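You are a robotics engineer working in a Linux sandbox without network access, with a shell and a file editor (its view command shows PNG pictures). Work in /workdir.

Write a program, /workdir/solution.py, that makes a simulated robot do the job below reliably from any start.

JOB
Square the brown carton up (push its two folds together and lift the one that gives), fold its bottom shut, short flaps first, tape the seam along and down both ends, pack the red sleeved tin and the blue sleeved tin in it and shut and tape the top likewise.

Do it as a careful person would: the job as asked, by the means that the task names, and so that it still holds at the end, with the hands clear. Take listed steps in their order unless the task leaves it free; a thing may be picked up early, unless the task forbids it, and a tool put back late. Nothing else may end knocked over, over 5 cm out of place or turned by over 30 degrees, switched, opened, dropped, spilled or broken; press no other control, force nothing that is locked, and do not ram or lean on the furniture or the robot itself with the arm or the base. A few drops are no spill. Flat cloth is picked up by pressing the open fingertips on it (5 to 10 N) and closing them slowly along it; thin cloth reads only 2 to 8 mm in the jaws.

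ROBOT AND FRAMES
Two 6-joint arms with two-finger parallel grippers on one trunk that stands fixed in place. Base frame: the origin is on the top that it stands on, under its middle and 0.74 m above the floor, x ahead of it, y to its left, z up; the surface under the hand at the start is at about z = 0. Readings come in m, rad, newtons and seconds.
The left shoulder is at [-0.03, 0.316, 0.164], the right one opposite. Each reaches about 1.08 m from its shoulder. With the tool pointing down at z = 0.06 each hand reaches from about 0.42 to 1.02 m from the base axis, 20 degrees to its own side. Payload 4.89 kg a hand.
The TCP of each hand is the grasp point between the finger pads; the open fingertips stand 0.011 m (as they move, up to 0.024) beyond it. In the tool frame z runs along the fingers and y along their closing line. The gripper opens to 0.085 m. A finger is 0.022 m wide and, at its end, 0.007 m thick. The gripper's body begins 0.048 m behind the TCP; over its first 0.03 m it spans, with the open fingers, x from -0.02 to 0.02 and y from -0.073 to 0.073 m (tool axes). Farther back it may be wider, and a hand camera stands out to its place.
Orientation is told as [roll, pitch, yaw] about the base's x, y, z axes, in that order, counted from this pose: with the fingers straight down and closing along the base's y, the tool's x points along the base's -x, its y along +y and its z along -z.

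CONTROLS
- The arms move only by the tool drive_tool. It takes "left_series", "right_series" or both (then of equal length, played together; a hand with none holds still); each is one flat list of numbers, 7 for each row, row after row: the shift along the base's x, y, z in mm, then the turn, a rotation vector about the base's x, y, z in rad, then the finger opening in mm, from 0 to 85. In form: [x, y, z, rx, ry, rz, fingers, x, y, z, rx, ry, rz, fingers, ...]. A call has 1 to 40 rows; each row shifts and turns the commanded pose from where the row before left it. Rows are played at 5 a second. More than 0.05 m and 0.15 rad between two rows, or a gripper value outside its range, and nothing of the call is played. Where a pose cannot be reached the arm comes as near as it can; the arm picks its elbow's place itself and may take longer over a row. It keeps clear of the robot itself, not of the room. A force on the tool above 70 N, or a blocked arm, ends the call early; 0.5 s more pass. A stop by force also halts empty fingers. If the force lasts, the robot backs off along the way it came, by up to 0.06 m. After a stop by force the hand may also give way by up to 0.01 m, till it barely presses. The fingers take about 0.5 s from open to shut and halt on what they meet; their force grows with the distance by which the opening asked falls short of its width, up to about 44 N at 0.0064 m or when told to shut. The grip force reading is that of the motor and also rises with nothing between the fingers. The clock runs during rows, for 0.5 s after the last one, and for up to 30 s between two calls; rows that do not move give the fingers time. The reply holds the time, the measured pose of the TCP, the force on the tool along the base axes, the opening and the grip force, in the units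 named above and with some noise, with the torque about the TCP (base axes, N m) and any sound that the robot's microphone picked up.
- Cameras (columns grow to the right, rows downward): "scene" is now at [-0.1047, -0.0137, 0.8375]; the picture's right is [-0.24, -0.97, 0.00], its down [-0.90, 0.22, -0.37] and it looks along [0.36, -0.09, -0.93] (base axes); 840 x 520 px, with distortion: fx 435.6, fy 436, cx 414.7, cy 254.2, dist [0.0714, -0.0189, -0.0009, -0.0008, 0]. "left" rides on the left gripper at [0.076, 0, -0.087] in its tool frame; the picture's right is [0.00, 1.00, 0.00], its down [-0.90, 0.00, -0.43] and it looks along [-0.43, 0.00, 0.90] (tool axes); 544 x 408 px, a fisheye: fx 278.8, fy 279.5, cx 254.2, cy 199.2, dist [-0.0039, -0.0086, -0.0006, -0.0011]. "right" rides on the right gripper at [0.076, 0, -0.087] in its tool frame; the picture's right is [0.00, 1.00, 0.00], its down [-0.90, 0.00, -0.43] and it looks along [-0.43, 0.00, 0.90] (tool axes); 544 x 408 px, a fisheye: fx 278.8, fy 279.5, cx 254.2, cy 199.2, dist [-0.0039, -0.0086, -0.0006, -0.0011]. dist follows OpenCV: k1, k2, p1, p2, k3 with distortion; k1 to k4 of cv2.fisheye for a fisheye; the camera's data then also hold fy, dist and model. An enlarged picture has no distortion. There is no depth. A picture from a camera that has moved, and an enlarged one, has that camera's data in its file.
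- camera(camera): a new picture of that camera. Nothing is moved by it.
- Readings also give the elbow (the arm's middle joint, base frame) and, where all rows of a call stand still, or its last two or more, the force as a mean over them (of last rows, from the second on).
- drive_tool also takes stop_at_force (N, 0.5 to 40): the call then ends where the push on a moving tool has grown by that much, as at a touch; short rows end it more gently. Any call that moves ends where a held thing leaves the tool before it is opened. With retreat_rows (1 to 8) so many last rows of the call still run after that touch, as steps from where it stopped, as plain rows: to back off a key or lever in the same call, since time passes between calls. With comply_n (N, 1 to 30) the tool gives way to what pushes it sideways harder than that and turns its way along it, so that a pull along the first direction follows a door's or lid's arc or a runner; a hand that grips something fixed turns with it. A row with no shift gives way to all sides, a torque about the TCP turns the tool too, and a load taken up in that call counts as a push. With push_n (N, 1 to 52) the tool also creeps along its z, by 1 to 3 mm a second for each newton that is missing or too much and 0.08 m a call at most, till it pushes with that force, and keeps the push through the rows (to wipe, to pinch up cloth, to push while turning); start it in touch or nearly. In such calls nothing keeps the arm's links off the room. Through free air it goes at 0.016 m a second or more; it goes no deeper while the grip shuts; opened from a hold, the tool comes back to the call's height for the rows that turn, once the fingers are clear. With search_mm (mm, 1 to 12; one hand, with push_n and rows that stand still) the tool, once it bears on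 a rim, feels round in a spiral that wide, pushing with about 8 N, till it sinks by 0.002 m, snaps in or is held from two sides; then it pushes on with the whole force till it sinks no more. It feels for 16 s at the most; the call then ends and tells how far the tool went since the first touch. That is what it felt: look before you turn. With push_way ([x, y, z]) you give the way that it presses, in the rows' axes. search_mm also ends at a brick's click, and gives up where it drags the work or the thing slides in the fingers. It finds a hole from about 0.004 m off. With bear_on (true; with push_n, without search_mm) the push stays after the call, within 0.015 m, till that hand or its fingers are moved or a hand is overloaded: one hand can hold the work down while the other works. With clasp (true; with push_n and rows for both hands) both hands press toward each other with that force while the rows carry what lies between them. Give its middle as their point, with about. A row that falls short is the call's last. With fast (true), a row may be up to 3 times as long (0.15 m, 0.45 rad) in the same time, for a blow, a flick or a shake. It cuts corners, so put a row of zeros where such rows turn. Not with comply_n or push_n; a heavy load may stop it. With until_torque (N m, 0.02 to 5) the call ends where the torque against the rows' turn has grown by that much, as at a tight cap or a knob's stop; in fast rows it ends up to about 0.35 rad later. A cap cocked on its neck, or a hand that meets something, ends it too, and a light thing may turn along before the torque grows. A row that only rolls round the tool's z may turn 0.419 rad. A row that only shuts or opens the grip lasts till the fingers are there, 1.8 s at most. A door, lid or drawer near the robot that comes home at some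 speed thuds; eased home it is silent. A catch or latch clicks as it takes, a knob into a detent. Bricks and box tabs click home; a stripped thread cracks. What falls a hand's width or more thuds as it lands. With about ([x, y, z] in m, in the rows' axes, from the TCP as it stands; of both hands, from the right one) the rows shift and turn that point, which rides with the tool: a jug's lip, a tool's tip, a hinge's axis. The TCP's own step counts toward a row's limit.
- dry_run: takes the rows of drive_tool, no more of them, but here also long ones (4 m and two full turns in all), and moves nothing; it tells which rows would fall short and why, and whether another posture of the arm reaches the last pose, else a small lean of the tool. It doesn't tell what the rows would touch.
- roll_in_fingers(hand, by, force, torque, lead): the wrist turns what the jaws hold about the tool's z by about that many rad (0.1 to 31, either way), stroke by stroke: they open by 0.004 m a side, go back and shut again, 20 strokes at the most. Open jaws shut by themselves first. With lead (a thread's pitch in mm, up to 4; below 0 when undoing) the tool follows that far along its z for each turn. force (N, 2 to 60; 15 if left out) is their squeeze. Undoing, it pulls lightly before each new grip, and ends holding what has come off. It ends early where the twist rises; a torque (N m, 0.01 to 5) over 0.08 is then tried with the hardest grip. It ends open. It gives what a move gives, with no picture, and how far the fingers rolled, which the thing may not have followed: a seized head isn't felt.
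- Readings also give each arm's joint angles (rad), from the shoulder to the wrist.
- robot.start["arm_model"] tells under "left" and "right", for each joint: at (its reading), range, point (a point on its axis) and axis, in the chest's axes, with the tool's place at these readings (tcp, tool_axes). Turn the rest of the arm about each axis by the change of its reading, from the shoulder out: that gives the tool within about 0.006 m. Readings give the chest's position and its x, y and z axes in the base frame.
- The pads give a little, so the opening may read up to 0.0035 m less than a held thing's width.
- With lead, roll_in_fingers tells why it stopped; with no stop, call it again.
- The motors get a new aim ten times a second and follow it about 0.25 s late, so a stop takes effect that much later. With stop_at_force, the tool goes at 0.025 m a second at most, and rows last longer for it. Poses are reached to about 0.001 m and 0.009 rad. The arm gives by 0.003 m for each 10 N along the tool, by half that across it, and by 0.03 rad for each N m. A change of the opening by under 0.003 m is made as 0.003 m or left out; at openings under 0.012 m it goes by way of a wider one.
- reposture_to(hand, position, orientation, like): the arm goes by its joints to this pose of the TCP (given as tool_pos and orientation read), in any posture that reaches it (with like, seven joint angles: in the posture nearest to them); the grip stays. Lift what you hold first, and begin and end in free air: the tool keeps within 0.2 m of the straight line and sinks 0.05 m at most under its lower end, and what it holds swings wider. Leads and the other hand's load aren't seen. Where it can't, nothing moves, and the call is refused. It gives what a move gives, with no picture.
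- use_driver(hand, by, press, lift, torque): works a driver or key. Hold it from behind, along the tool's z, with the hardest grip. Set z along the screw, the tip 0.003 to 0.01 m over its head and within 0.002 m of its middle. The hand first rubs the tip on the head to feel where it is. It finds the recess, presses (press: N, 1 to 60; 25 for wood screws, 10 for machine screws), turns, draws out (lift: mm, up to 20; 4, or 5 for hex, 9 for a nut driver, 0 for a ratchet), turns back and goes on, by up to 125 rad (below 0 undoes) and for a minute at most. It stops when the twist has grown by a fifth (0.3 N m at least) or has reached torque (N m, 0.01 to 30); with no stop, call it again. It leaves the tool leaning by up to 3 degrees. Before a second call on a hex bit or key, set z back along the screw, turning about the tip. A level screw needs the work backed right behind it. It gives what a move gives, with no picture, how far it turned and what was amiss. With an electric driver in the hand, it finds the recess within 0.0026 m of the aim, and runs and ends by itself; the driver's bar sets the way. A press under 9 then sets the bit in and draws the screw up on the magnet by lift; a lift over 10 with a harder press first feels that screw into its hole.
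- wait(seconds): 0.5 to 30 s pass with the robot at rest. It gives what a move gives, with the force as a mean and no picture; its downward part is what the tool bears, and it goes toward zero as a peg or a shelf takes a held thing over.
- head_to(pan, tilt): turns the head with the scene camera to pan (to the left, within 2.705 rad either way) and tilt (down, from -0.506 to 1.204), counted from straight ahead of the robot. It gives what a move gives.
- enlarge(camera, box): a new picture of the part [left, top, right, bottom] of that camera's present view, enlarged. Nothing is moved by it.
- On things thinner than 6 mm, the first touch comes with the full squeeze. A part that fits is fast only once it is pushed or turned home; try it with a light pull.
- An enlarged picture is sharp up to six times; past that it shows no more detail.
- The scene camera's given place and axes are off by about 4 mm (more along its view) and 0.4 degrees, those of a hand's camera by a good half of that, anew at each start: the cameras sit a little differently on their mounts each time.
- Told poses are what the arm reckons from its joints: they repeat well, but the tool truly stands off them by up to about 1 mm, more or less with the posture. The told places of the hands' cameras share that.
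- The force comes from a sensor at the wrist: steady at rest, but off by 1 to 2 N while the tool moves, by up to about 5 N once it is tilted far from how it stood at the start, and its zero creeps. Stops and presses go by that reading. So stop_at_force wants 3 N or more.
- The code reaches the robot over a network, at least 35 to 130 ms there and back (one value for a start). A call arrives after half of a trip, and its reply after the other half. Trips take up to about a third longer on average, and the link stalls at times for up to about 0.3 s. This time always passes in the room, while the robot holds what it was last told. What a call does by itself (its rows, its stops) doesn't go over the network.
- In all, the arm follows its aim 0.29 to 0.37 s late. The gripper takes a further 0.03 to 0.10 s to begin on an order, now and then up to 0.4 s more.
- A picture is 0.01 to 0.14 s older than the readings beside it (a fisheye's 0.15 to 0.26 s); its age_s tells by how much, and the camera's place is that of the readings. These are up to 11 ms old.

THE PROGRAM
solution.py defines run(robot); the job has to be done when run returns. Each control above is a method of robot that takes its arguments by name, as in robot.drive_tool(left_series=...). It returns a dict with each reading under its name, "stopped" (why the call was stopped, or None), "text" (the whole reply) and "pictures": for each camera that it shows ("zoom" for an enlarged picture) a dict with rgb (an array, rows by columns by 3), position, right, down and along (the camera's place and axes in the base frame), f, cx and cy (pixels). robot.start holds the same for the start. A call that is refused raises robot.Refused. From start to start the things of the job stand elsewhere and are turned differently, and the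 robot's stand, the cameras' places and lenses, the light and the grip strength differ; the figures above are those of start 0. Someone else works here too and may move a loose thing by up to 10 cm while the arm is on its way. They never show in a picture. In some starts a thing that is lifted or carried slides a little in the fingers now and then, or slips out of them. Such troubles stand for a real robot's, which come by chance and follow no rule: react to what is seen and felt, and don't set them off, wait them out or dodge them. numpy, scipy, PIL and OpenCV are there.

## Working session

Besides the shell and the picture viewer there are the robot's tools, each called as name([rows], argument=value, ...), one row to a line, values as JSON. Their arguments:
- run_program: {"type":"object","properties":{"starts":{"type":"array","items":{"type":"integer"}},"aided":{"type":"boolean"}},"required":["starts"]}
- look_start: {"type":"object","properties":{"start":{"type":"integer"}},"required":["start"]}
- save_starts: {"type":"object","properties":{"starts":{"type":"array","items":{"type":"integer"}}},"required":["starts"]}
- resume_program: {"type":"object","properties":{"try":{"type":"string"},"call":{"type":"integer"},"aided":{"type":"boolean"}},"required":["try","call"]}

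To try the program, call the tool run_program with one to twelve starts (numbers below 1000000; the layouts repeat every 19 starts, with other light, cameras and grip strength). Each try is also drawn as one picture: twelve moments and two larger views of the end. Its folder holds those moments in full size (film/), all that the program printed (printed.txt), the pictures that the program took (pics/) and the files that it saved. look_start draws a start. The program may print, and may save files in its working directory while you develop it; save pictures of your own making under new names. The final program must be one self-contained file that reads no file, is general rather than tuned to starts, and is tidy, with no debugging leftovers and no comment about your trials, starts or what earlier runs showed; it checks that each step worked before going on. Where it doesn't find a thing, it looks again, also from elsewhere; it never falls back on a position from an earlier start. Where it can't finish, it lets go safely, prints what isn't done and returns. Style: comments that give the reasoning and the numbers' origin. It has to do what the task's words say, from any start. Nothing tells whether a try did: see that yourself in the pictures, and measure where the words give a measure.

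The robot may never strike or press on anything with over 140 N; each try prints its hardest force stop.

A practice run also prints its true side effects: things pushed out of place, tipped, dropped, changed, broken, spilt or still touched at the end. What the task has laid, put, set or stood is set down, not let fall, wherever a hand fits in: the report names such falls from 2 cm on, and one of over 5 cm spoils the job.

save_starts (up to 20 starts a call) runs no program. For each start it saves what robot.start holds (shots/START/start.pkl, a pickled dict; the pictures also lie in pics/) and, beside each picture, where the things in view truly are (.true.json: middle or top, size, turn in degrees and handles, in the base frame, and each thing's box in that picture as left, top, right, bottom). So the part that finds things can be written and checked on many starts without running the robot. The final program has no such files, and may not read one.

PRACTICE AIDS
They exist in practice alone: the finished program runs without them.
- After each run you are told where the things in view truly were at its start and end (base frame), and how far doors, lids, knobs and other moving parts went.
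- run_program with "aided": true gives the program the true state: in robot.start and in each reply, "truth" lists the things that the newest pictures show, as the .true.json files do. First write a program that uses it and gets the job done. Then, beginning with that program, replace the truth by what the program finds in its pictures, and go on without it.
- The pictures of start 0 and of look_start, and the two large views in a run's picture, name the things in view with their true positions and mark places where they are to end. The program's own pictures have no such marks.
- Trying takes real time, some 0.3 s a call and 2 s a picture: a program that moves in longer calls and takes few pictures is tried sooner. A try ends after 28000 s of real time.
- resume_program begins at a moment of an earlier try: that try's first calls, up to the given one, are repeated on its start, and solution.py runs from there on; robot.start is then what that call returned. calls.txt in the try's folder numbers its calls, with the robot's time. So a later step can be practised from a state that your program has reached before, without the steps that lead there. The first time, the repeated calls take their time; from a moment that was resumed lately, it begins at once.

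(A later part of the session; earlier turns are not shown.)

```bash
cd /workdir; cat dev/mk.sh; cat dev/mock.py; cat dev/mont.py; cat /tmp/m.sh; echo ----; cat /tmp/body.py; for r in 018 021 022 025 027 030 031; do echo "=== $r"; awk '/^def run/{p=1} p' runs/${r}_start1/solution.py; done
```

```text
#!/bin/bash
# usage: mk.sh < experiment body ; builds solution.py from xlib + body
( cat /workdir/dev/xlib.py; cat ) > /workdir/solution.py
python3 -m py_compile /workdir/solution.py
# kinematic dry check of solution.py: mock.py START [leftq rightq]
import sys,pickle,json,importlib.util,numpy as np
sys.path.insert(0,'/workdir/dev'); from xlib import *
import xlib
import os
ROOM={'leaf':leafbox(0.47,0,0.22),'wall':(T([0.82,0,0.5]),np.array([0.1,2,1])),'tins':(T([0.35,0.7,0]),np.array([0.2,0.48,0.05]))}
BOX=eval(os.environ.get('BOX','None'))
if BOX: BOX=(T([BOX[0],BOX[1],0]),np.array([0.079,0.104,BOX[2]]))
class Mock:
    class Refused(Exception): pass
    def __init__(s,k):
        d=pickle.load(open(f'/workdir/shots/{k}/start.pkl','rb')); s.d=d; s.n=0
        s.truth=sum([json.load(open(f'/workdir/shots/{k}/pics/000_{c}.true.json'))['things'] for c in('scene','left','right')],[])
        s.q={h:qof(d,h) for h in('left','right')}; s.M={h:fk(h,s.q[h]) for h in s.q}; s.op={h:(0 if len(sys.argv)>2 else 85) for h in s.q}; s.start=s.reply()
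    def reply(s):
        r=dict(s.d); r['text']=''; r['truth']=s.truth; r['pictures']=dict(r['pictures'],zoom=r['pictures']['scene'])
        for h in s.q: r[h+'_tool_pos']=list(s.M[h][:3,3]); r[h+'_orientation']=rpy(s.M[h]); r[h+'_joint angles']=q7(s.q[h]); r[h+'_grip_width']=s.op[h]/1000
        return r
    def drive_tool(s,left_series=None,right_series=None,**kw):
        s.n+=1; ser={h:np.reshape(v,(-1,7)) for h,v in(('left',left_series),('right',right_series)) if v is not None}; worst={h:(9,'') for h in ser}; sing={}
        for i in range(len(list(ser.values())[0])):
            for h,v in ser.items():
                s.M[h]=T(s.M[h][:3,3]+v[i,:3]/1000,Rot.from_rotvec(v[i,3:6]).as_matrix()@s.M[h][:3,:3]); s.op[h]=v[i,6]
                q=ik(h,s.M[h],np.sign(s.q[h][4])); c=clear(h,q,s.q['left' if h=='right' else 'right'],s.op[h]/1000)
                if q is not None:
                    c=min(c,room(h,q,ROOM,s.op[h]/1000))
                    if BOX:
                        P,r,k=balls(*caps(h,q,s.op[h]/1000),n=6); d=(sdf(P,*BOX)-r)[k!=9]; c=min(c,(round(float(d.min()),3),NAMES[k[k!=9][d.argmin()]]+'-box'))
                    if np.abs(q-s.q[h]).max()>0.8: c=min(c,(-0.4,'jump%d'%np.abs(q-s.q[h]).argmax()))
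                    s.q[h]=q
                if c<worst[h][:2]: worst[h]=c+(i,)
        for h in ser:
            if worst[h][0]<0.003: print('!! line',[f.lineno for f in __import__('traceback').extract_stack() if f.name=='run'][-1]-OFF,h,worst[h],np.round(s.q[h],2),file=sys.stderr)
        return s.reply()
    def reposture_to(s,hand,position,orientation,like):
        s.q[hand]=np.array(like[:2]+like[3:]); s.M[hand]=fk(hand,s.q[hand]); c=clear(hand,s.q[hand])
        if c[0]<0.003: print('!! rep',hand,c,file=sys.stderr)
        return s.reply()
    def __getattr__(s,n): return lambda **k: s.reply()
OFF=len(open('/workdir/dev/xlib.py').read().split('\n'))-1
sp=importlib.util.spec_from_file_location('sol','/workdir/solution.py'); m=importlib.util.module_from_spec(sp); sp.loader.exec_module(m)
M=Mock(int(sys.argv[1]))
if len(sys.argv)>2:
    for h,a in zip(('left','right'),sys.argv[2:4]): M.q[h]=np.array(eval(a)); M.M[h]=fk(h,M.q[h])
    M.start=M.reply()
import io,contextlib
with contextlib.redirect_stdout(io.StringIO()): m.run(M)
print('mock done',M.n,'calls; q',{h:np.round(q,3).tolist() for h,q in M.q.items()})
import sys,glob,cv2,numpy as np
# mont.py RUN cols width [numbers...]  -> v/a.png
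run=sorted(glob.glob('/workdir/runs/%s*'%sys.argv[1]))[-1] if sys.argv[1]!='last' else sorted(glob.glob('/workdir/runs/*'))[-1]
cols=int(sys.argv[2]);W=int(sys.argv[3])
fs=[f for f in sorted(glob.glob(run+'/pics/*.png')) if not f.split('/')[-1].startswith('000')]
sel=sys.argv[4:]
if sel:
    if sel[0].isalpha(): fs=[f for f in fs if sel[0] in f.split('/')[-1]]; sel=sel[1:]
    if sel and ':' in sel[0]: fs=eval('fs[%s]'%sel[0])
    elif sel: fs=[f for f in fs if int(f.split('/')[-1].split('_')[0]) in map(int,sel)]
ims=[]
for f in fs:
    im=cv2.imread(f); im=cv2.resize(im,(W,int(im.shape[0]*W/im.shape[1])),interpolation=cv2.INTER_AREA)
    cv2.putText(im,f.split('/')[-1][:-4],(4,16),0,0.5,(0,255,255),1); ims.append(im)
rows=[]
for i in range(0,len(ims),cols):
    r=ims[i:i+cols];H=max(x.shape[0] for x in r)
    r=[cv2.copyMakeBorder(x,0,H-x.shape[0],0,0,0) for x in r]+[np.zeros((H,W,3),np.uint8)]*(cols-len(r))
    rows.append(np.hstack(r))
cv2.imwrite('/workdir/v/a.png',np.vstack(rows)); print(run,len(ims))
cd /workdir; dev/mk.sh < /tmp/body.py; BOX="(0.281,-0.029,0.175)" python3 dev/mock.py 1 "[-0.052, -0.567, 2.088, 1.521, 1.571, -0.052]" "[0.422, 0.123, 1.217, 0.576, 0.938, 0.007]" 2>&1 | tail -8
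----
def run(robot):
    b=Bot(robot); A=np.array; g=grasp(40,-1,-0.06); b.grip['right']=0
    s=rot(Z,rad(-3))@-Y; c=A([0.281,-0.029,0]); n=np.cross(Z,s); top=0.178
    W=lambda a,z,ph: gunpose(c+s*a+Z*z,s,rad(ph))@g
    b.go(right=T([0.12,-0.3,0.03])@b.cmd['right']); b.go(gl=65)
    H=lambda z: hold(c+s*0.02+Z*z,-93-25,60,1,65)
    b.take('right',g); b.boxes={'box':(T(c),A([0.08,0.105,0.18])),'ridge':(T(c),A([0.04,0.1,0.215]))}; b.move('left',H(0.235))
    b.go(left=H(0.18),step=0.005,stop_at_force=15); b.rep('hold',['left'])
    b.go(left=H(0.168),step=0.003,stop_at_force=12); b.rep('hold',['left']); b.cam(); b.carton()
    b.boxes={'box':(T(c),A([0.08,0.105,0.18]))}; b.move('right',W(-0.135,0.123,5)); b.rep('free',['right'])
    b.go(right=W(-0.109,0.123,5),step=0.004); b.rep('wall',['right'])
    b.go(right=W(-0.109,0.17,5),step=0.004); b.rep('up',['right'])
    b.go(right=[W(-0.1-0.009*np.cos(t),0.174+0.014*np.sin(t),5) for t in(0.3,0.6,0.9,1.2,1.57)],step=0.002); b.rep('corner',['right'])
    b.go(right=W(-0.07,0.188,10),step=0.004); b.rep('top',['right']); b.cam(); b.carton()
    b.go(left=H(0.198),step=0.01); b.cam(); b.carton()
    b.boxes={'box':(T(c),A([0.08,0.105,0.18]))}
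    b.move('left',T([0.3,0.3,0.25],down(0)))
    b.go(right=W(0.0,0.188,20),step=0.005); b.rep('mid',['right'])
    H=lambda z: hold(c-s*0.08+Z*z,87,40,1,65)
    b.move('left',H(0.21)); b.go(left=H(0.168),step=0.004,stop_at_force=16); b.rep('hold',['left']); b.cam(); b.carton()
    b.go(right=W(0.095,0.188,48),step=0.005); b.rep('end',['right'])
    b.go(right=[W(0.1+0.0125*np.sin(t),0.174+0.014*np.cos(t),48) for t in(0,0.3,0.6,0.9,1.2,1.57)],step=0.002); b.rep('corner')
    b.go(right=W(0.1125,0.15,48),step=0.004); b.rep('down',['right'])
    b.go(right=W(0.1125,0.123,48),step=0.004); b.rep('down',['right']); b.zoom(c+Z*0.18,0.15); b.carton()
    for ph in(40,32,24):
        b.go(right=W(0.1125,0.123,ph),turn=0.03); b.rep('ph%d'%ph,['right'])
    b.go(right=W(0.15,0.123,24),step=0.005); b.rep('away',['right']);  b.zoom(c+Z*0.18,0.15); b.carton()
=== 018
def run(robot):
    b=Bot(robot); A=np.array; b.head(0,1.2); b.cam(); o,u,t=cframe(b); b.carton()
    q=A([-0.011,0,0.0212]); LL,LR=20,15
    def Lp(o,u,d=0,z=0.002): return at(o-u*(0.1-d)+Z*z,frame(lean(u,rad(LL)),-u),q)
    def c(o,u,th): return o+u*(0.1+0.15*np.cos(rad(th)))+Z*(0.004+0.15*np.sin(rad(th)))
    def Rp(o,u,th,d=0,z=0.002): return at(c(o,u,th)-u*d+Z*z,frame(lean(-u,rad(LR)),u),q)
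    LL=10
    b.go(left=[b.by('left',Z*0.08),Lp(o,u,-0.012,0.15),Lp(o,u,-0.012,0.02)],right=[b.by('right',Z*0.05),Rp(o,u,2,-0.012,0.15),Rp(o,u,2,-0.012,0.02)],gl=50,gr=50)
    b.go(left=Lp(o,u,-0.008,0.004),right=Rp(o,u,2,-0.008),step=0.01)
    b.go(left=Lp(o,u,0.003,0.004),right=Rp(o,u,2,0.003),step=0.002); b.rep('sq')
    b.go(right=[Rp(o,u,th,0.003) for th in(4,6,8,10)],step=0.003); b.rep('10'); b.cam(); b.carton()
    b.go(right=[Rp(o,u,th,0.002,0.001) for th in range(15,61,5)],step=0.01); b.rep('60'); b.cam(); b.carton()
    o2=A([0.3,-0.02,0]); u2=-Y
    LL=20
    b.go(left=Lp(o2,u2,0.001,0.009),right=Rp(o2,u2,60,0.0,0.001),step=0.012); b.rep('slid'); b.cam(); b.carton()
    o,u=o2,u2
    b.go(left=Lp(o,u,-0.002,0.009),right=[Rp(o,u,th,0.0,-0.003) for th in range(65,81,5)],step=0.01); b.rep('80'); b.cam(); b.carton()
    b.go(left=[Lp(o,u,-0.02,0.01),Lp(o,u,-0.07,0.03),Lp(o,u,-0.16,0.15)],step=0.015); b.rep('left off'); b.cam(); b.carton()
    for a,e in((85,101),(105,121),(125,136)):
        b.go(right=[Rp(o,u,th,0.0,-0.003) for th in range(a,e,5)],step=0.01); b.rep(str(e-1),['right']); b.cam(); b.carton()
    b.zoom(o+Z*0.08,0.2); b.wait(2); b.rep('wait',['right'])
    b.go(right=[Rp(o,u,th,0.0,0.0) for th in range(130,94,-5)]+[Rp(o,u,90,-0.01,0.01),Rp(o,u,85,-0.04,0.04)],step=0.01); b.rep('back',['right']); b.cam(); b.carton()
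=== 021
def run(robot):
    b=Bot(robot); A=np.array; o=A([0.3,-0.03,0]); u=-Y; t=X; b.grip={'left':50,'right':50}
    q=A([-0.011,0,0.0212])
    def Lp(d=0,z=0.002,LL=25): return at(o-u*(0.1-d)+Z*z,frame(lean(u,rad(LL)),-u),q)
    def c(th): return o+u*(0.1+0.15*np.cos(rad(th)))+Z*(0.004+0.15*np.sin(rad(th)))
    def Rp(th,d=0,z=0.002): return at(c(th)-u*d+Z*z,frame(lean(-u,rad(15)),u),q)
    b.go(left=Lp(0,0.004,10),right=Rp(65,0,0.001),step=0.012)
    b.go(right=[Rp(th,0,-0.001) for th in range(70,91,5)],left=Lp(-0.003,0.0095),step=0.012); b.rep('90'); b.cam(); b.carton()
    b.go(right=Rp(90,0,-0.005),step=0.002); b.rep('press'); b.cam(); b.carton()
    b.go(left=[Lp(-0.02,0.01),Lp(-0.07,0.03),Lp(-0.16,0.15)],step=0.015); b.rep('left off'); b.cam(); b.carton()
    for a,e in((95,111),(115,126),(130,136)):
        b.go(right=[Rp(th,0,-0.004+0.004*(th-90)/45) for th in range(a,e,5)],step=0.01); b.rep(str(e-1),['right']); b.cam(); b.carton()
    b.zoom(o+Z*0.08,0.2); b.wait(5); b.rep('wait',['right'])
    b.go(right=[Rp(th,0,0.001) for th in range(130,79,-5)]+[Rp(80,-0.02,0.04)],step=0.01); b.rep('back',['right']); b.cam(); b.carton()
    b.wait(10); b.cam(); b.carton()
=== 022
def run(robot):
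    b=Bot(robot); A=np.array; c=A([0.3,-0.028,0.079])
    L=lambda c,psi,d: clasp('left',c,58,psi,60,d); R=lambda c,d: clasp('right',c,55,-25,0,d)
    b.go(left=[L(c+Z*0.1,14,-0.03),L(c,14,-0.015)],right=[R(c+Z*0.12,-0.03),R(c,-0.015)],gl=60,gr=0)
    b.go(left=L(c,14,0.002),right=R(c,0.002),step=0.003); b.rep('clasp')
    b.go(left=L(c+Z*0.02,14,0.002),right=R(c+Z*0.02,0.002),step=0.01); b.rep('up'); b.cam(); b.carton()
    P=[(c+Z*(0.079*np.cos(rad(a))+0.1255*np.sin(rad(a))-0.079+0.015)-X*0.02*a/90,14-a) for a in range(6,91,6)]
    b.go(left=[L(p,a,0.002) for p,a in P],right=[R(p,0.002) for p,a in P]); b.rep('rolled'); b.cam(); b.carton()
    c=A([0.28,-0.028,0.1255])
    b.go(left=L(c,-76,0.002),right=R(c,0.002),step=0.004); b.rep('down')
    b.go(left=L(c,-76,-0.02),right=R(c,-0.02),step=0.005); b.zoom(c,0.2); b.carton()
    def F(h,a,r=0.055,ln=20):
        n=Y if h=='right' else -Y; a=rad(a); Rm=frame(lean(n,rad(ln)),-n)
        nf=n*np.cos(a)-Z*np.sin(a); p=A([0.28,-0.028,0.176])-n*0.1+(Z*np.cos(a)+n*np.sin(a))*r-nf*0.004
        return at(p,Rm,sup(Rm,0,nf))
    b.go(left=[T(Y*0.03+Z*0.02)@F('left',-10),F('left',-10)],right=[T(-Y*0.03+Z*0.02)@F('right',-10),F('right',-10)],gl=0)
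    for a0,a1 in((0,30),(40,60),(70,90),(100,130)):
        b.go(left=[F('left',a) for a in range(a0,a1+1,10)],right=[F('right',a) for a in range(a0,a1+1,10)],step=0.006); b.wait(); b.rep('f%d'%a1); b.cam(); b.carton()
    b.wait(3)
    b.go(left=[F('left',a) for a in range(120,59,-10)],right=[F('right',a) for a in range(120,59,-10)],step=0.008)
    b.go(left=b.by('left',Z*0.1+Y*0.05),right=b.by('right',Z*0.1-Y*0.05)); b.zoom(c+Z*0.05,0.17); b.carton()
=== 025
def run(robot):
    b=Bot(robot); A=np.array; c=A([0.28,-0.028,0.1775])
    def S(h,a,r=0.055,ln=20):
        n=Y if h=='right' else -Y; a=rad(a); Rm=frame(lean(n,rad(ln)),-n)
        nf=n*np.cos(a)-Z*np.sin(a); p=A([0.28,-0.028,0.172])-n*0.1+(Z*np.cos(a)+n*np.sin(a))*r-nf*0.004
        return at(p,Rm,sup(Rm,0,nf))
    def F(h,a,r=0.055):
        n=X if h=='left' else -X; e=Y if h=='left' else -Y; a=rad(a); Rm=frame(unit(lean(-e,rad(28))+0.12*n),e)
        nf=n*np.cos(a)-Z*np.sin(a); p=c-n*0.075+(Z*np.cos(a)+n*np.sin(a))*r-nf*0.004+e*0.012
        return at(p,Rm,sup(Rm,0,nf))
    def arc(F,a0,a1,st=0.008,**k):
        As=np.linspace(a0,a1,int(abs(a1-a0)/10)+2)
        return b.go(left=[F('left',a) for a in As],right=[F('right',a) for a in As],step=st,**k)
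    b.go(left=S('left',55),right=S('right',55),gl=0,gr=0)
    for w in(2,30,60):
        arc(S,55,143); b.wait(); b.rep('s'); b.cam(); b.carton()
        for k in range(max(1,w//30)): b.wait(min(w,30))
        arc(S,143,55); b.cam(); b.carton('after %d'%w)
    b.go(left=b.by('left',Z*0.1),right=b.by('right',Z*0.1))
    b.go(left=[T(Z*0.05)@F('left',-12),F('left',-12)],right=[T(Z*0.05)@F('right',-12),F('right',-12)],gl=0,gr=0)
    for a0,a1 in((-12,30),(30,60),(60,85),(85,90),(90,94)):
        r=arc(F,a0,a1,stop_at_force=25); b.wait(); b.rep('f%d'%a1); b.cam(); b.carton()
        if r['stopped']: break
    b.zoom(c,0.15)
    if a1<90: return
    for w in(0,30,90):
        for k in range(w//30): b.wait(30)
        arc(F,94,25); b.cam(); b.carton('after %d'%w)
        if w==90: b.wait(30); b.cam(); b.carton('30 s later'); b.zoom(c,0.15)
        arc(F,25,94)
=== 027
def run(robot):
    b=Bot(robot); A=np.array; c=A([0.281,-0.029,0.1775])
    def F(h,a,r=0.055):
        n=X if h=='left' else -X; e=Y if h=='left' else -Y; a=rad(a); Rm=frame(unit(lean(-e,rad(28))+0.12*n),e)
        nf=n*np.cos(a)-Z*np.sin(a); p=c-n*0.075+(Z*np.cos(a)+n*np.sin(a))*r-nf*0.004+e*0.012
        return at(p,Rm,sup(Rm,0,nf))
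    As=range(90,29,-10)
    b.go(left=[F('left',a) for a in As],right=[F('right',a) for a in As],step=0.015)
    b.go(left=[b.by('left',Z*0.05),T([0.33,0.3,0.3],down(0))],right=b.by('right',Z*0.05))
    G=T([0.229,-0.25,0],rot(Z,rad(-18))); g=grasp(-33,-1,-0.058)
    b.go(right=[T([0.33,-0.27,0.25],down(0)),G@g@T([0,0,-0.16]),G@g@T([0,0,-0.05])],gr=45); b.go(right=T(Z*0.002)@G@g,step=0.01); b.go(gr=0,n=4); b.rep('g',['right'])
    P=T([0.33,-0.36,0],rot(Z,rad(110)))
    b.go(right=[T(Z*0.03+X*0.02)@G@g,T(Z*0.04)@T([0.3,-0.33,0],rot(Z,rad(10)))@g,T(Z*0.04)@P@g],step=0.02); b.rep('moved',['right']); b.go(right=T(Z*0.002)@P@g,step=0.006); b.go(gr=45,n=4)
    b.go(right=P@g@T([0,0,-0.08])); b.cam(); t=b.truth.get('red tape gun',{'centre':[0.33,-0.36,0],'yaw':110}); print(t)
    P=T(t['centre'][:2]+[0],rot(Z,rad(t['yaw']))); g=grasp(40,-1,-0.06)
    b.go(right=T(Z*0.06)@P@g@T([0,0,-0.06]))
    b.go(right=P@g@T([0,0,-0.04])); b.go(right=P@g,step=0.01); b.go(gr=0,n=4); b.rep('g',['right']); b.cam()
    b.go(right=[T(Z*0.04)@P@g,T(Z*0.3)@P@g],step=0.02); b.rep('lift',['right']); b.cam(); print(b.truth.get('red tape gun'))
    s=rot(Z,rad(-3))@-Y; c=A([0.281,-0.029,0])
    W=lambda a,z,ph: gunpose(c+s*a+Z*z,s,rad(ph))@g
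    b.go(right=W(-0.07,0.27,25)); b.wait(); b.rep('over',['right']); b.zoom(c+Z*0.25,0.2); print(b.truth.get('red tape gun'))
=== 030
def run(robot):
    b=Bot(robot); A=np.array; g=grasp(40,-1,-0.06); b.grip['right']=0
    s=rot(Z,rad(-3))@-Y; c=A([0.281,-0.029,0])
    W=lambda a,z,ph: gunpose(c+s*a+Z*z,s,rad(ph))@g
    b.go(right=W(0.0,0.27,25))
    H=lambda z: hold(c-s*0.085+Z*z,87,40,1,50)
    b.go(left=H(0.26),gl=50); b.zoom(c+Z*0.27,0.08,'left'); b.go(left=H(0.178),step=0.005,stop_at_force=15); b.rep('hold'); b.cam(); b.carton()
    b.go(left=H(0.175),step=0.005); b.rep('hold'); b.cam(); b.carton()
    b.go(right=W(-0.02,0.2,25),step=0.01)
    b.go(right=W(-0.02,0.186,25),step=0.003); b.wait(1); b.rep('z',['right']); b.cam(); b.carton()
    for a in(0.03,0.08):
        b.go(right=W(a,0.186,25),step=0.006); b.rep('a%.2f'%a,['right']); b.zoom(c+Z*0.18,0.13)
    b.go(right=W(0.1,0.187,45),step=0.006); b.rep('e',['right'])
    b.go(right=[W(0.102+0.009*np.sin(t),0.178+0.009*np.cos(t),48) for t in(0.4,0.8,1.2,1.57)],step=0.004); b.rep('round')
    b.go(right=W(0.112,0.12,48),step=0.004); b.rep('down'); b.zoom(c+Z*0.18,0.13); b.carton()
    b.go(right=W(0.15,0.12,48),step=0.004,stop_at_force=12); b.rep('away'); b.zoom(c+Z*0.18,0.13)
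=== 031
def run(robot):
    b=Bot(robot); A=np.array; g=grasp(40,-1,-0.06); b.grip['right']=0
    s=rot(Z,rad(-3))@-Y; c=A([0.281,-0.029,0]); n=np.cross(Z,s)
    W=lambda a,z,ph: gunpose(c+s*a+Z*z,s,rad(ph))@g
    b.go(right=W(-0.135,0.27,5))
    d=A([np.cos(rad(150)),np.sin(rad(150)),0]); R=frame(lean(-d,rad(58)),-d)
    def L(a,dz=0,r=0.028):
        a=rad(a); nf=n*np.cos(a)-Z*np.sin(a); return at(c-s*0.02-n*0.075+Z*(0.174+dz)+(Z*np.cos(a)+n*np.sin(a))*r-nf*0.004,R,sup(R,0,nf))
    b.take('right',g); b.boxes={'box':(T(c),A([0.08,0.105,0.215]))}; b.move('left',L(50,0.045)); b.go(left=L(50,0.008),step=0.01)
    b.go(left=[L(a) for a in range(50,91,10)],step=0.002); b.rep('L',['left']); b.cam(); b.carton()
    b.go(left=L(90,-0.008),step=0.002,stop_at_force=10); b.rep('L',['left']); b.cam(); b.carton()
    b.go(right=W(-0.13,0.125,5),step=0.02); b.rep('free',['right'])
    for a,z in((-0.115,0.125),(-0.115,0.135),(-0.112,0.135),(-0.112,0.145),(-0.109,0.145),(-0.109,0.155),(-0.106,0.155),(-0.106,0.168)):
        b.go(right=W(a,z,5),step=0.003); b.rep('%.3f %.3f'%(a,z),['right'])
    b.cam(); b.carton()
    b.go(right=W(-0.14,0.18,5),step=0.006); b.zoom(c+Z*0.18-s*0.1,0.13)
```

View /workdir/start0/pics/000_scene.png

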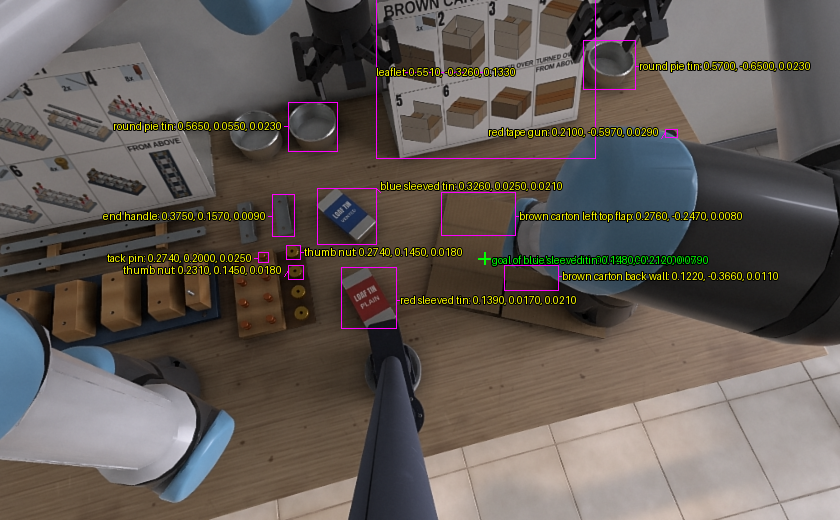

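```bash
cd /workdir; cat runs/030_start1/printed.txt; python3 dev/mont.py 030 2 700 zoom; ls runs/030_start1; cat shots/0/pics/000_scene.true.json | head -c 3000
```

```text
hold t=476 |l p[286,61,204] F[-0.8,1.2,6.5] M[-0.33,0.0,0.04] w51.1 |r p[281,-85,466] F[1.4,-0.4,-4.4] M[-0.23,0.14,0.0] w22.0
 bb=86 bt=1 bw=90 fb=86 ft=1 lb=89 lt=-0 lw=90 rb=89 rt=-0 rw=90 [[0.205, -0.024, 0.126], -94.0, 90]
hold t=477 |l p[286,61,202] F[0.7,0.7,6.7] M[-0.3,0.02,0.0] w50.8 |r p[281,-85,466] F[1.3,-0.4,-4.2] M[-0.25,0.12,0.0] w22.0
 bb=88 bt=1 bw=90 fb=89 ft=1 lb=90 lt=-0 lw=90 rb=90 rw=90 [[0.205, -0.024, 0.126], -93.0, 90]
z t=483 |r p[282,-65,386] F[0.8,-3.4,10.5] M[0.35,0.05,-0.12] w22.0
 bb=90 bt=1 bw=90 fb=90 ft=1 lb=90 lt=-0 lw=90 rb=90 rw=90 [[0.205, -0.024, 0.126], -93.0, 90]
a0.03 t=485 |r p[280,-114,385] F[0.5,0.4,6.6] M[0.71,0.05,-0.07] w22.0 {heard: rip,rip}
a0.08 t=488 |r p[277,-164,385] F[1.3,0.5,7.5] M[0.79,0.09,-0.05] w22.0 {heard: rip,rip}
e t=492 |r p[272,-248,353] F[1.8,-1.2,0.7] M[0.36,0.0,-0.12] w22.0 {heard: rip}
round t=494 |l p[286,61,201] F[0.2,1.2,3.7] M[-0.31,0.07,-0.03] w50.4 |r p[272,-270,340] F[0.5,-9.1,12.4] M[0.45,-0.06,-0.02] w22.0
down t=498 |l p[286,62,201] F[0.1,4.5,4.5] M[-0.3,-0.04,0.03] w50.4 |r p[271,-269,278] F[1.6,-1.3,-3.5] M[-0.37,-0.01,-0.03] w22.0
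 bb=90 bt=1 bw=90 fb=90 ft=0 lb=90 lt=-0 lw=90 rb=90 rt=-0 rw=90 [[0.206, -0.015, 0.126], -93.0, 90]
away t=501 |l p[286,62,201] F[0.0,3.9,4.0] M[-0.3,-0.05,0.01] w50.4 |r p[269,-307,278] F[1.0,-0.7,-3.8] M[-0.37,0.01,-0.01] w22.0
/workdir/runs/030_start1 6
calls.txt
film
film.png
pics
printed.txt
solution.py
{"time_s": 0.0, "things": [{"name": "brown carton", "centre": [0.188, -0.232, 0.002], "size": [0.2, 0.101, 0.004], "yaw": -116.0, "tilt": 0, "foot_top_z": [0.0, 0.004]}, {"name": "red sleeved tin", "centre": [0.139, 0.017, 0.021], "size": [0.057, 0.117, 0.042], "yaw": -73.0, "tilt": 0, "foot_top_z": [0.0, 0.042], "box": [341, 267, 396, 328]}, {"name": "brown carton inside", "top": [0.148, -0.212, 0.079], "size": [0.188, 0.138], "yaw": -116.0}, {"name": "blue sleeved tin", "centre": [0.326, 0.025, 0.021], "size": [0.057, 0.117, 0.042], "yaw": -56.0, "tilt": 0, "foot_top_z": [0.0, 0.042], "box": [317, 188, 376, 244]}, {"name": "leaflet", "centre": [0.551, -0.326, 0.133], "size": [0.42, 0.193, 0.265], "yaw": -90.0, "tilt": 0, "foot_top_z": [0.0, 0.265], "box": [376, -18, 595, 158]}, {"name": "red tape gun", "centre": [0.21, -0.597, 0.029], "size": [0.307, 0.125, 0.058], "yaw": -13.0, "tilt": 0, "foot_top_z": [0.0, 0.058], "handles": [[0.115, -0.593, 0.029]], "box": [665, 129, 677, 137]}, {"name": "brown carton back top flap", "centre": [0.202, -0.405, 0.011], "handles": [[0.229, -0.419, 0.011]], "moves": "turns", "axis": [0.44, 0.9, 0.0], "pivot": [0.168, -0.389, 0.011], "now": 0.0, "shut_open": [90.0, 0.0]}, {"name": "round pie tin", "centre": [0.57, -0.65, 0.023], "size": [0.1, 0.1, 0.045], "yaw": -90.0, "tilt": 0, "foot_top_z": [0.0, 0.045], "box": [583, 40, 635, 89]}, {"name": "brown carton front top flap", "centre": [0.268, -0.271, 0.002], "handles": [[0.295, -0.284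, 0.002]], "moves": "turns", "axis": [-0.44, -0.9, 0.0], "pivot": [0.234, -0.254, 0.002], "now": 0.0, "shut_open": [90.0, 0.0]}, {"name": "brown carton left top flap", "centre": [0.276, -0.247, 0.008], "handles": [[0.302, -0.26, 0.008]], "moves": "turns", "axis": [0.44, 0.9, -0.03], "pivot": [0.241, -0.23, 0.008], "now": 0.0, "shut_open": [90.0, 0.0], "box": [441, 192, 515, 235]}, {"name": "round pie tin", "centre": [0.565, 0.055, 0.023], "size": [0.1, 0.1, 0.045], "yaw": -90.0, "tilt": 0, "foot_top_z": [0.0, 0.045], "box": [288, 102, 337, 151]}, {"name": "thumb nut", "centre": [0.274, 0.145, 0.018], "size": [0.025, 0.024, 0.027], "yaw": -90.0, "tilt": 0, "foot_top_z": [0.004, 0.031], "box": [286, 245, 300, 259]}, {"name": "end handle", "centre": [0.375, 0.157, 0.009], "size": [0.032, 0.096, 0.017], "yaw": -90.0, "tilt": 0, "foot_top_z": [0.0, 0.017], "box": [272, 194, 294, 236]}, {"name": "thumb nut", "centre": [0.231, 0.145, 0.018], "size": [0.025, 0.024, 0.027], "yaw": -90.0, "tilt": 0, "foot_top_z": [0.004, 0.031], "box": [288, 265, 303, 279]}, {"name": "tack pin", "centre": [0.274, 0.2, 0.025], "size": [0.014, 0.014, 0.04], "yaw": -90.0, "tilt": 0, "foot_top_z": [0.005, 0.045], "box": [258, 252, 268, 262]}, {"name": "brown carton back wall", "centre": [0.122, -0.366, 0.011], "moves": "turns", "axis": [-0.9, 0.44, 0.0], "pivot": [0.078, -0.456, 0.009], "now": 178.0, "shut_open": [90.0, 0.0], "box": [504, 265, 558, 290]}]}
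```

View /workdir/v/a.png

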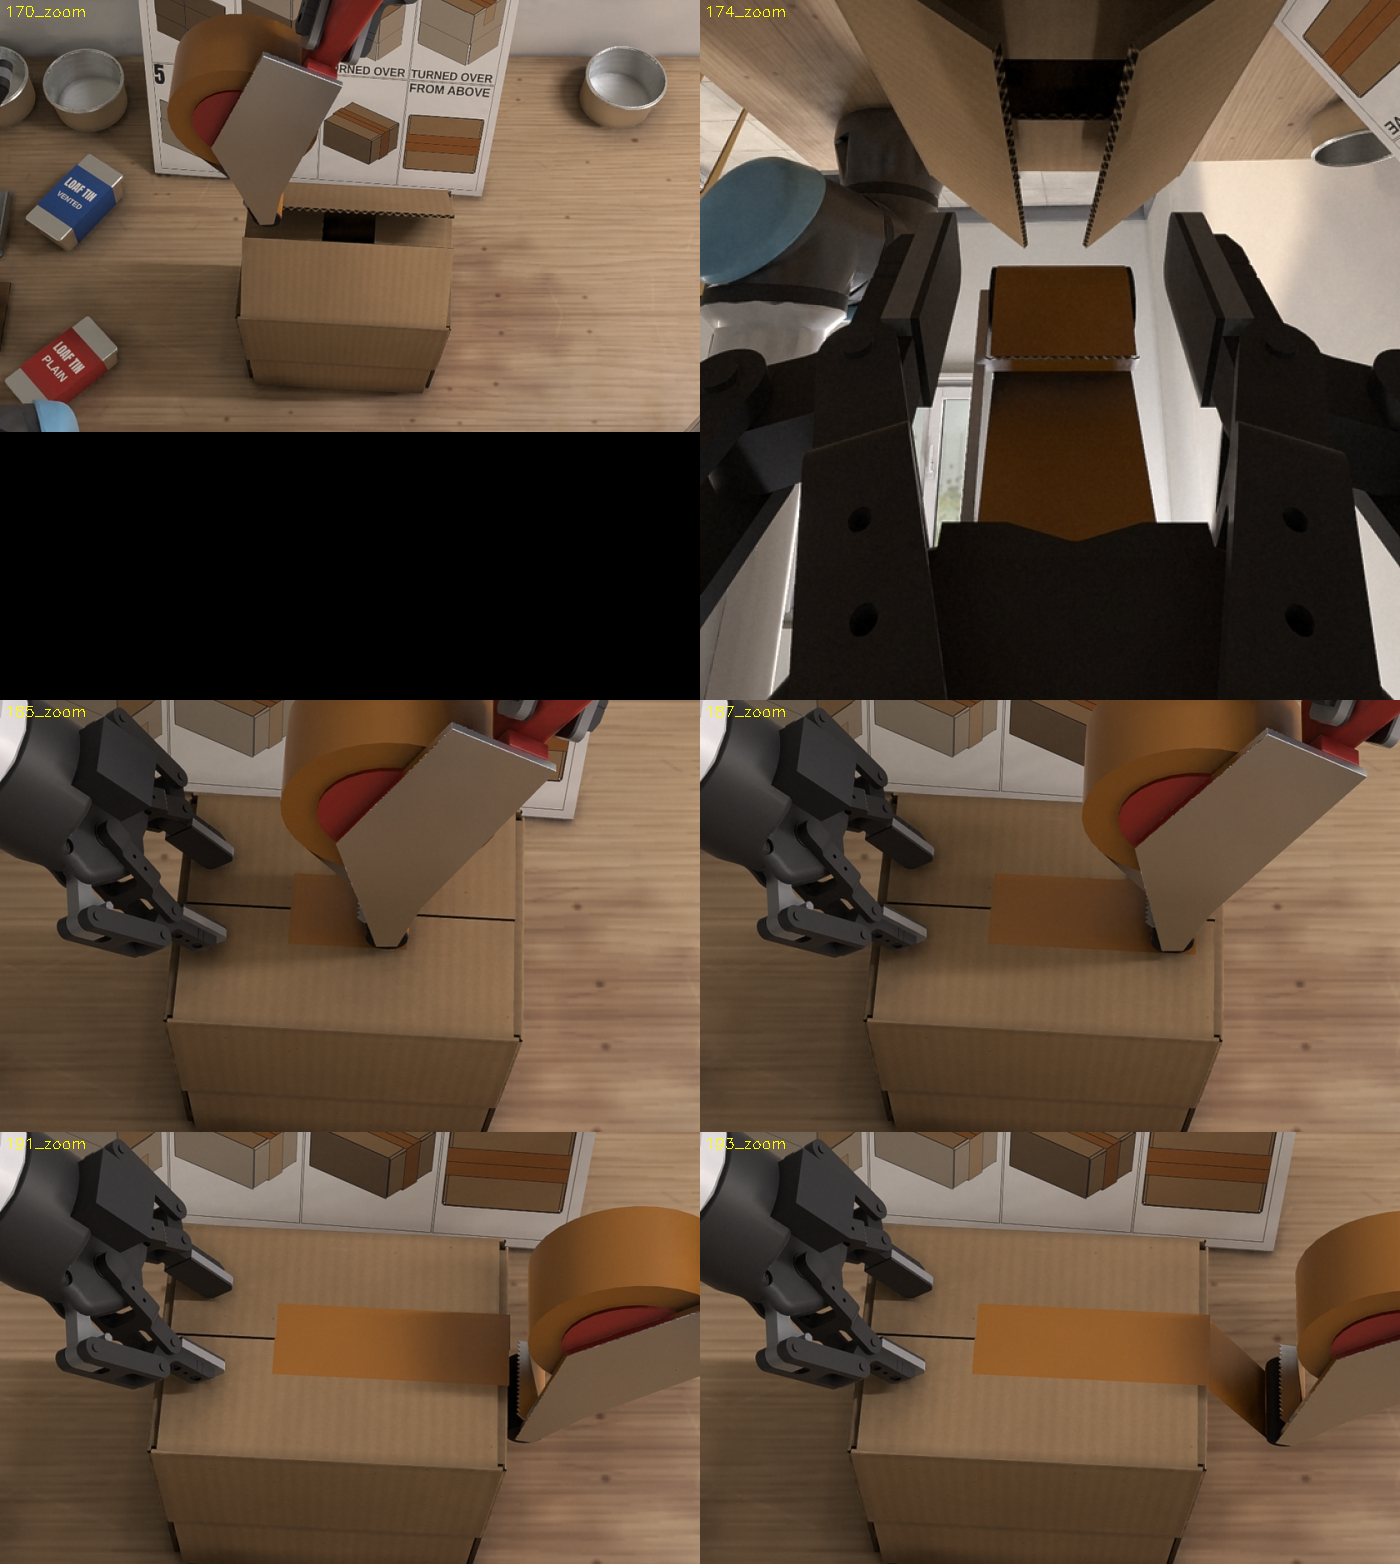

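```bash
cd /workdir; cat > /tmp/body.py <<'EOF'
def run(robot):
    b=Bot(robot); A=np.array; g=grasp(40,-1,-0.06); b.grip['right']=0
    s=rot(Z,rad(-3))@-Y; c=A([0.281,-0.029,0])
    W=lambda a,z,ph: gunpose(c+s*a+Z*z,s,rad(ph))@g
    b.go(right=W(0.0,0.27,25))
    H=lambda z: hold(c-s*0.085+Z*z,87,40,1,50)
    b.go(left=H(0.26),gl=50); b.go(left=H(0.178),step=0.005,stop_at_force=15); b.rep('hold')
    b.go(left=H(0.172),step=0.003); b.wait(); b.rep('hold'); b.cam(); b.carton()
    b.go(right=W(-0.02,0.2,25),step=0.01)
    b.go(right=W(-0.02,0.186,25),step=0.003); b.wait(1); b.rep('z')
    b.go(right=W(0.09,0.185,50),step=0.006); b.wait(); b.rep('e')
    for t in(0,0.4,0.8,1.2,1.57):
        b.go(right=W(0.1+0.012*np.sin(t),0.173+0.012*np.cos(t),50),step=0.002); b.wait(); b.rep('round %.1f'%t)
    for z in(0.16,0.14,0.12):
        b.go(right=W(0.111,z,50),step=0.004); b.wait(); b.rep('down')
    b.zoom(c+Z*0.18,0.15); b.carton()
    for ph in(44,38,32,26):
        b.go(right=W(0.111,0.12,ph),turn=0.03); b.wait(); b.rep('ph%d'%ph)
    b.zoom(c+Z*0.18,0.15); b.carton()
    b.go(right=W(0.15,0.12,26),step=0.005); b.rep('away'); b.zoom(c+Z*0.18,0.15); b.carton()
    b.go(left=H(0.24),step=0.01); b.wait(5); b.zoom(c+Z*0.18,0.15); b.carton()
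EOF
bash /tmp/m.sh
```

```text
mock done 21 calls; q {'left': [0.269, -0.477, 2.333, 2.034, 0.892, -1.291], 'right': [-0.077, -0.149, 1.847, 0.769, 1.305, -0.373]}
```

resume_program(try="027_start1", call=131, aided=true)

```text
start 1: the program ran to its end; ended at 536 s after 43 calls; force stops 0; side effects: order tape gun is still touched; picture: runs/032_start1/film.png
truly, at the start (base frame, m): brown carton middle [0.305, 0.1, 0.002], turned -83.0 degrees; red sleeved tin middle [0.218, 0.287, 0.021], turned -137.0 degrees; brown carton inside top [0.261, 0.095, 0.079], turned -83.0 degrees; blue sleeved tin middle [0.439, 0.297, 0.021], turned -126.0 degrees; leaflet middle [0.578, -0.007, 0.133], turned -95.0 degrees; flat strap middle [0.418, 0.75, 0.015], turned -90.0 degrees; flat strap middle [0.466, 0.75, 0.015], turned -90.0 degrees; brown carton left top flap middle [0.386, 0.135, 0.008], turned to 0.0 degrees (shut 90.0, open 0.0); brown carton front top flap middle [0.393, 0.111, 0.002], turned to 0.0 degrees (shut 90.0, open 0.0); brown carton back top flap middle [0.411, -0.038, 0.011], turned to 0.0 degrees (shut 90.0, open 0.0); leaflet middle [0.597, 0.75, 0.133], turned -90.0 degrees; brown carton left wall middle [0.302, 0.125, 0.008], turned to 2.0 degrees (shut 90.0, open 0.0); brown carton back wall middle [0.323, -0.049, 0.011], turned to 178.0 degrees (shut 90.0, open 0.0); tack pin middle [0.324, 0.495, 0.025], turned -90.0 degrees; tack pin middle [0.281, 0.495, 0.025], turned -90.0 degrees; tack pin middle [0.238, 0.495, 0.025], turned -90.0 degrees
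truly, at the end (base frame, m): brown carton middle [0.207, -0.006, 0.127], turned -93.0 degrees; red sleeved tin middle [0.218, 0.287, 0.021], turned -137.0 degrees; brown carton inside top [0.284, -0.011, 0.171], turned -93.0 degrees; blue sleeved tin middle [0.439, 0.297, 0.021], turned -126.0 degrees; red tape gun middle [0.273, -0.198, 0.269], turned 85.0 degrees; brown carton left bottom flap middle [0.288, 0.052, 0.173], turned to 89.9 degrees (shut 90.0, open 0.0); brown carton front bottom flap middle [0.245, -0.008, 0.177], turned to 90.2 degrees (shut 90.0, open 0.0); brown carton back bottom flap middle [0.323, -0.014, 0.177], turned to 90.2 degrees (shut 90.0, open 0.0); brown carton left wall middle [0.29, 0.091, 0.127], turned to 89.6 degrees (shut 90.0, open 0.0); brown carton right bottom flap middle [0.28, -0.075, 0.173], turned to 89.9 degrees (shut 90.0, open 0.0); brown carton back wall middle [0.361, -0.016, 0.127], turned to 90.4 degrees (shut 90.0, open 0.0); brown carton right wall middle [0.278, -0.113, 0.127], turned to 89.6 degrees (shut 90.0, open 0.0); brown carton left top flap middle [0.29, 0.091, 0.042], turned to -0.0 degrees (shut 90.0, open 0.0); brown carton front top flap middle [0.207, -0.006, 0.038], turned to -0.1 degrees (shut 90.0, open 0.0); brown carton back top flap middle [0.36, -0.016, 0.038], turned to 1.3 degrees (shut 90.0, open 0.0); brown carton right top flap middle [0.278, -0.113, 0.042], turned to -0.0 degrees (shut 90.0, open 0.0)
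truly, parts that move: brown carton left top flap turns from 90 (shut) to 0 (open) degrees: 0 at the start, 0 to 0 on the way, -0 at the end; brown carton front top flap turns from 90 (shut) to 0 (open) degrees: 0 at the start, -0.1 to 0.7 on the way, -0.1 at the end; brown carton back top flap turns from 90 (shut) to 0 (open) degrees: 0 at the start, 0 to 1.4 on the way, 1.3 at the end; brown carton left wall turns from 90 (shut) to 0 (open) degrees: 2 at the start, 2 to 89.7 on the way, 89.6 at the end; brown carton back wall turns from 90 (shut) to 0 (open) degrees: 178 at the start, 90.3 to 178 on the way, 90.4 at the end; brown carton back bottom flap turns from 90 (shut) to 0 (open) degrees: 52.2 at the start, 52.2 to 90.3 on the way, 90.2 at the end; brown carton front bottom flap turns from 90 (shut) to 0 (open) degrees: 51.9 at the start, 51.9 to 90.3 on the way, 90.2 at the end; brown carton left bottom flap turns from 90 (shut) to 0 (open) degrees: 87.3 at the start, 87.3 to 90 on the way, 89.9 at the end

 bb=90 bt=1 bw=90 fb=90 ft=0 lb=90 lt=-0 lw=90 rb=90 rt=-0 rw=90 [[0.205, -0.024, 0.126], -94.0, 90]
z t=484 |l p[286,61,200] F[-1.0,1.5,11.7] M[-0.4,-0.05,0.1] w50.0 |r p[282,-65,386] F[0.9,-2.4,10.1] M[0.32,0.09,-0.05] w22.0
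e t=493 |l p[286,61,200] F[-0.9,1.1,11.8] M[-0.41,-0.07,0.11] w50.0 |r p[272,-253,340] F[1.9,-0.7,1.5] M[0.55,0.05,-0.02] w22.0
round 0.0 t=496 |l p[286,61,200] F[-0.7,1.3,11.7] M[-0.43,-0.04,0.08] w50.0 |r p[272,-263,340] F[0.9,-0.6,0.8] M[0.52,0.07,-0.07] w22.0
round 0.4 t=498 |l p[286,61,200] F[-0.8,1.7,12.0] M[-0.43,-0.06,0.09] w50.0 |r p[271,-268,339] F[1.6,-2.2,4.1] M[0.59,-0.06,-0.05] w22.0
round 0.8 t=501 |l p[286,61,200] F[-1.2,1.7,12.0] M[-0.39,-0.1,0.11] w50.0 |r p[271,-273,337] F[1.3,-5.2,3.7] M[-0.01,0.03,-0.03] w22.0
round 1.2 t=503 |l p[286,61,200] F[-0.9,1.9,12.1] M[-0.4,-0.06,0.08] w50.0 |r p[271,-276,334] F[0.5,-6.2,7.9] M[0.46,-0.05,-0.06] w22.0
round 1.6 t=506 |l p[286,61,200] F[-1.2,3.1,12.4] M[-0.41,-0.08,0.05] w50.0 |r p[272,-278,332] F[0.2,-11.7,17.3] M[0.83,-0.14,-0.05] w22.0
down t=508 |l p[286,63,200] F[0.5,8.8,11.9] M[-0.16,-0.08,0.04] w50.4 |r p[272,-283,324] F[-1.2,-31.4,39.0] M[1.44,0.25,0.21] w23.1
down t=512 |l p[287,63,201] F[-0.3,2.2,2.8] M[-0.28,-0.07,0.03] w49.7 |r p[271,-283,303] F[1.1,-2.0,-4.0] M[-0.33,-0.02,-0.16] w22.4
down t=515 |l p[287,63,201] F[-0.5,2.2,2.9] M[-0.3,-0.09,0.05] w49.3 |r p[271,-273,274] F[1.3,-1.8,-3.2] M[-0.36,-0.05,-0.09] w22.4
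 bb=90 bt=1 bw=90 fb=90 ft=-0 lb=90 lt=-0 lw=90 rb=90 rt=-0 rw=90 [[0.207, -0.006, 0.126], -93.0, 90]
ph44 t=518 |l p[287,63,201] F[-0.6,2.0,3.1] M[-0.28,-0.09,0.03] w49.3 |r p[272,-256,287] F[1.3,-1.3,-4.6] M[-0.24,0.12,-0.06] w22.4
ph38 t=520 |l p[287,63,201] F[-0.6,1.8,3.4] M[-0.24,-0.1,0.03] w49.3 |r p[273,-239,298] F[1.3,-1.1,-3.6] M[-0.31,0.02,-0.06] w22.4
ph32 t=523 |l p[287,63,201] F[-0.6,1.7,3.3] M[-0.25,-0.1,0.04] w49.3 |r p[274,-220,308] F[1.1,-2.1,-4.5] M[-0.14,0.09,-0.2] w22.4
ph26 t=526 |l p[287,63,201] F[-0.6,2.0,3.4] M[-0.27,-0.1,0.03] w49.3 |r p[276,-200,315] F[1.3,-1.0,-3.8] M[-0.23,0.03,-0.1] w22.0
 bb=90 bt=1 bw=90 fb=90 ft=-0 lb=90 lt=-0 lw=90 rb=90 rt=-0 rw=90 [[0.207, -0.006, 0.126], -93.0, 90]
away t=528 |l p[287,63,201] F[-0.5,2.0,3.6] M[-0.24,-0.09,0.04] w49.3 |r p[273,-238,315] F[1.3,-1.0,-3.7] M[-0.23,0.02,-0.08] w22.0
 bb=90 bt=1 bw=90 fb=90 ft=-0 lb=90 lt=-0 lw=90 rb=90 rt=-0 rw=90 [[0.207, -0.006, 0.126], -93.0, 90]
 bb=90 bt=1 bw=90 fb=90 ft=-0 lb=90 lt=-0 lw=90 rb=90 rt=-0 rw=90 [[0.207, -0.006, 0.127], -93.0, 90]
```

```bash
cd /workdir; python3 dev/mont.py 032 2 600 zoom -4:; cat runs/032_start1/calls.txt | tail -48 | cut -c1-150
```

```text
/workdir/runs/032_start1 4
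127 461.3 s camera
128 465.3 s drive_tool
129 466.4 s wait
130 466.5 s camera
131 466.6 s enlarge
132 467.8 s drive_tool
133 471.4 s drive_tool
134 475.5 s drive_tool
135 477.4 s drive_tool
136 478.5 s wait
137 478.7 s camera
138 481.1 s drive_tool
139 482.9 s drive_tool
140 484.5 s wait
141 491.9 s drive_tool
142 492.9 s wait
143 494.7 s drive_tool
144 495.8 s wait
145 497.2 s drive_tool
146 498.2 s wait
147 499.6 s drive_tool
148 500.7 s wait
149 502.1 s drive_tool
150 503.2 s wait
151 504.6 s drive_tool
152 505.6 s wait
153 507.2 s drive_tool
154 508.3 s wait
155 510.4 s drive_tool
156 511.5 s wait
157 513.8 s drive_tool
158 514.9 s wait
159 515.0 s camera
160 515.1 s enlarge
161 516.7 s drive_tool
162 517.8 s wait
163 519.3 s drive_tool
164 520.4 s wait
165 522.0 s drive_tool
166 523.1 s wait
167 524.7 s drive_tool
168 525.7 s wait
169 525.8 s enlarge
170 528.2 s drive_tool
171 528.3 s enlarge
172 530.5 s drive_tool
173 536.1 s wait
174 536.1 s enlarge
```

View /workdir/v/a.png

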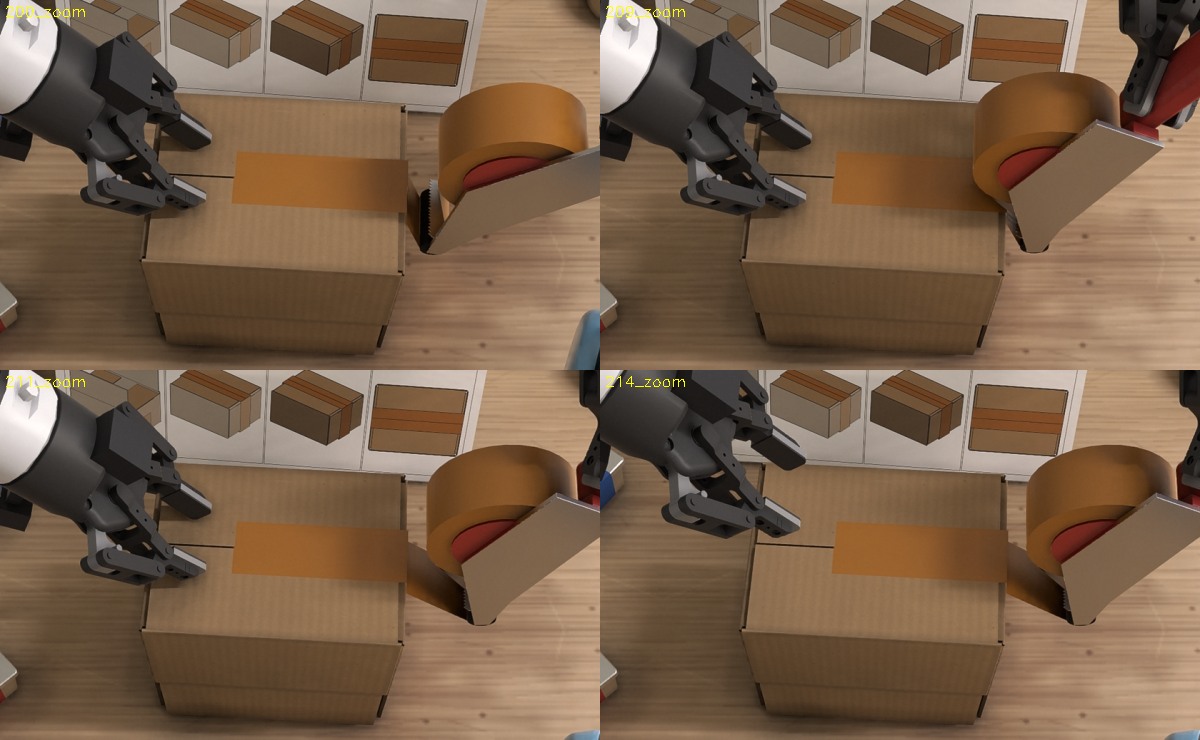

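```bash
cd /workdir; cat > /tmp/body.py <<'EOF'
def run(robot):
    b=Bot(robot); A=np.array; g=grasp(40,-1,-0.06); b.grip['right']=0
    s=rot(Z,rad(-3))@-Y; c=A([0.281,-0.029,0])
    W=lambda a,z,ph: gunpose(c+s*a+Z*z,s,rad(ph))@g
    def rp(t):
        G=b.pose('right')@inv(g); p=ap(G,ROLLER)-c; b.rep('%s a=%.1f z=%.1f'%(t,p@s*1000,p[2]*1000),['right'])
    b.go(right=W(0.0,0.27,25))
    H=lambda z: hold(c-s*0.085+Z*z,87,40,1,50)
    b.go(left=H(0.26),gl=50); b.go(left=H(0.171),step=0.008); b.rep('hold',['left'])
    b.go(right=W(0.02,0.2,35),step=0.015); rp('free')
    b.go(right=W(0.02,0.186,35),step=0.005)
    b.go(right=W(0.09,0.185,50),step=0.008); rp('e')
    for a,z in((0.1,0.186),(0.108,0.186),(0.115,0.181),(0.117,0.172),(0.114,0.166),(0.111,0.162),(0.110,0.14),(0.110,0.12)):
        b.go(right=W(a,z,50),step=0.003); rp('%.3f %.3f'%(a,z))
    b.zoom(c+Z*0.18,0.15); b.carton()
    for ph in(44,38,32,26):
        b.go(right=W(0.110,0.12,ph),turn=0.04); rp('ph%d'%ph)
    b.zoom(c+Z*0.18,0.15); b.carton()
    b.go(right=W(0.16,0.12,26),step=0.008); rp('away'); b.zoom(c+Z*0.18,0.15); b.carton()
EOF
bash /tmp/m.sh
```

```text
mock done 19 calls; q {'left': [0.269, -0.382, 2.477, 2.273, 0.892, -1.291], 'right': [-0.103, -0.156, 1.852, 0.763, 1.326, -0.389]}
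```

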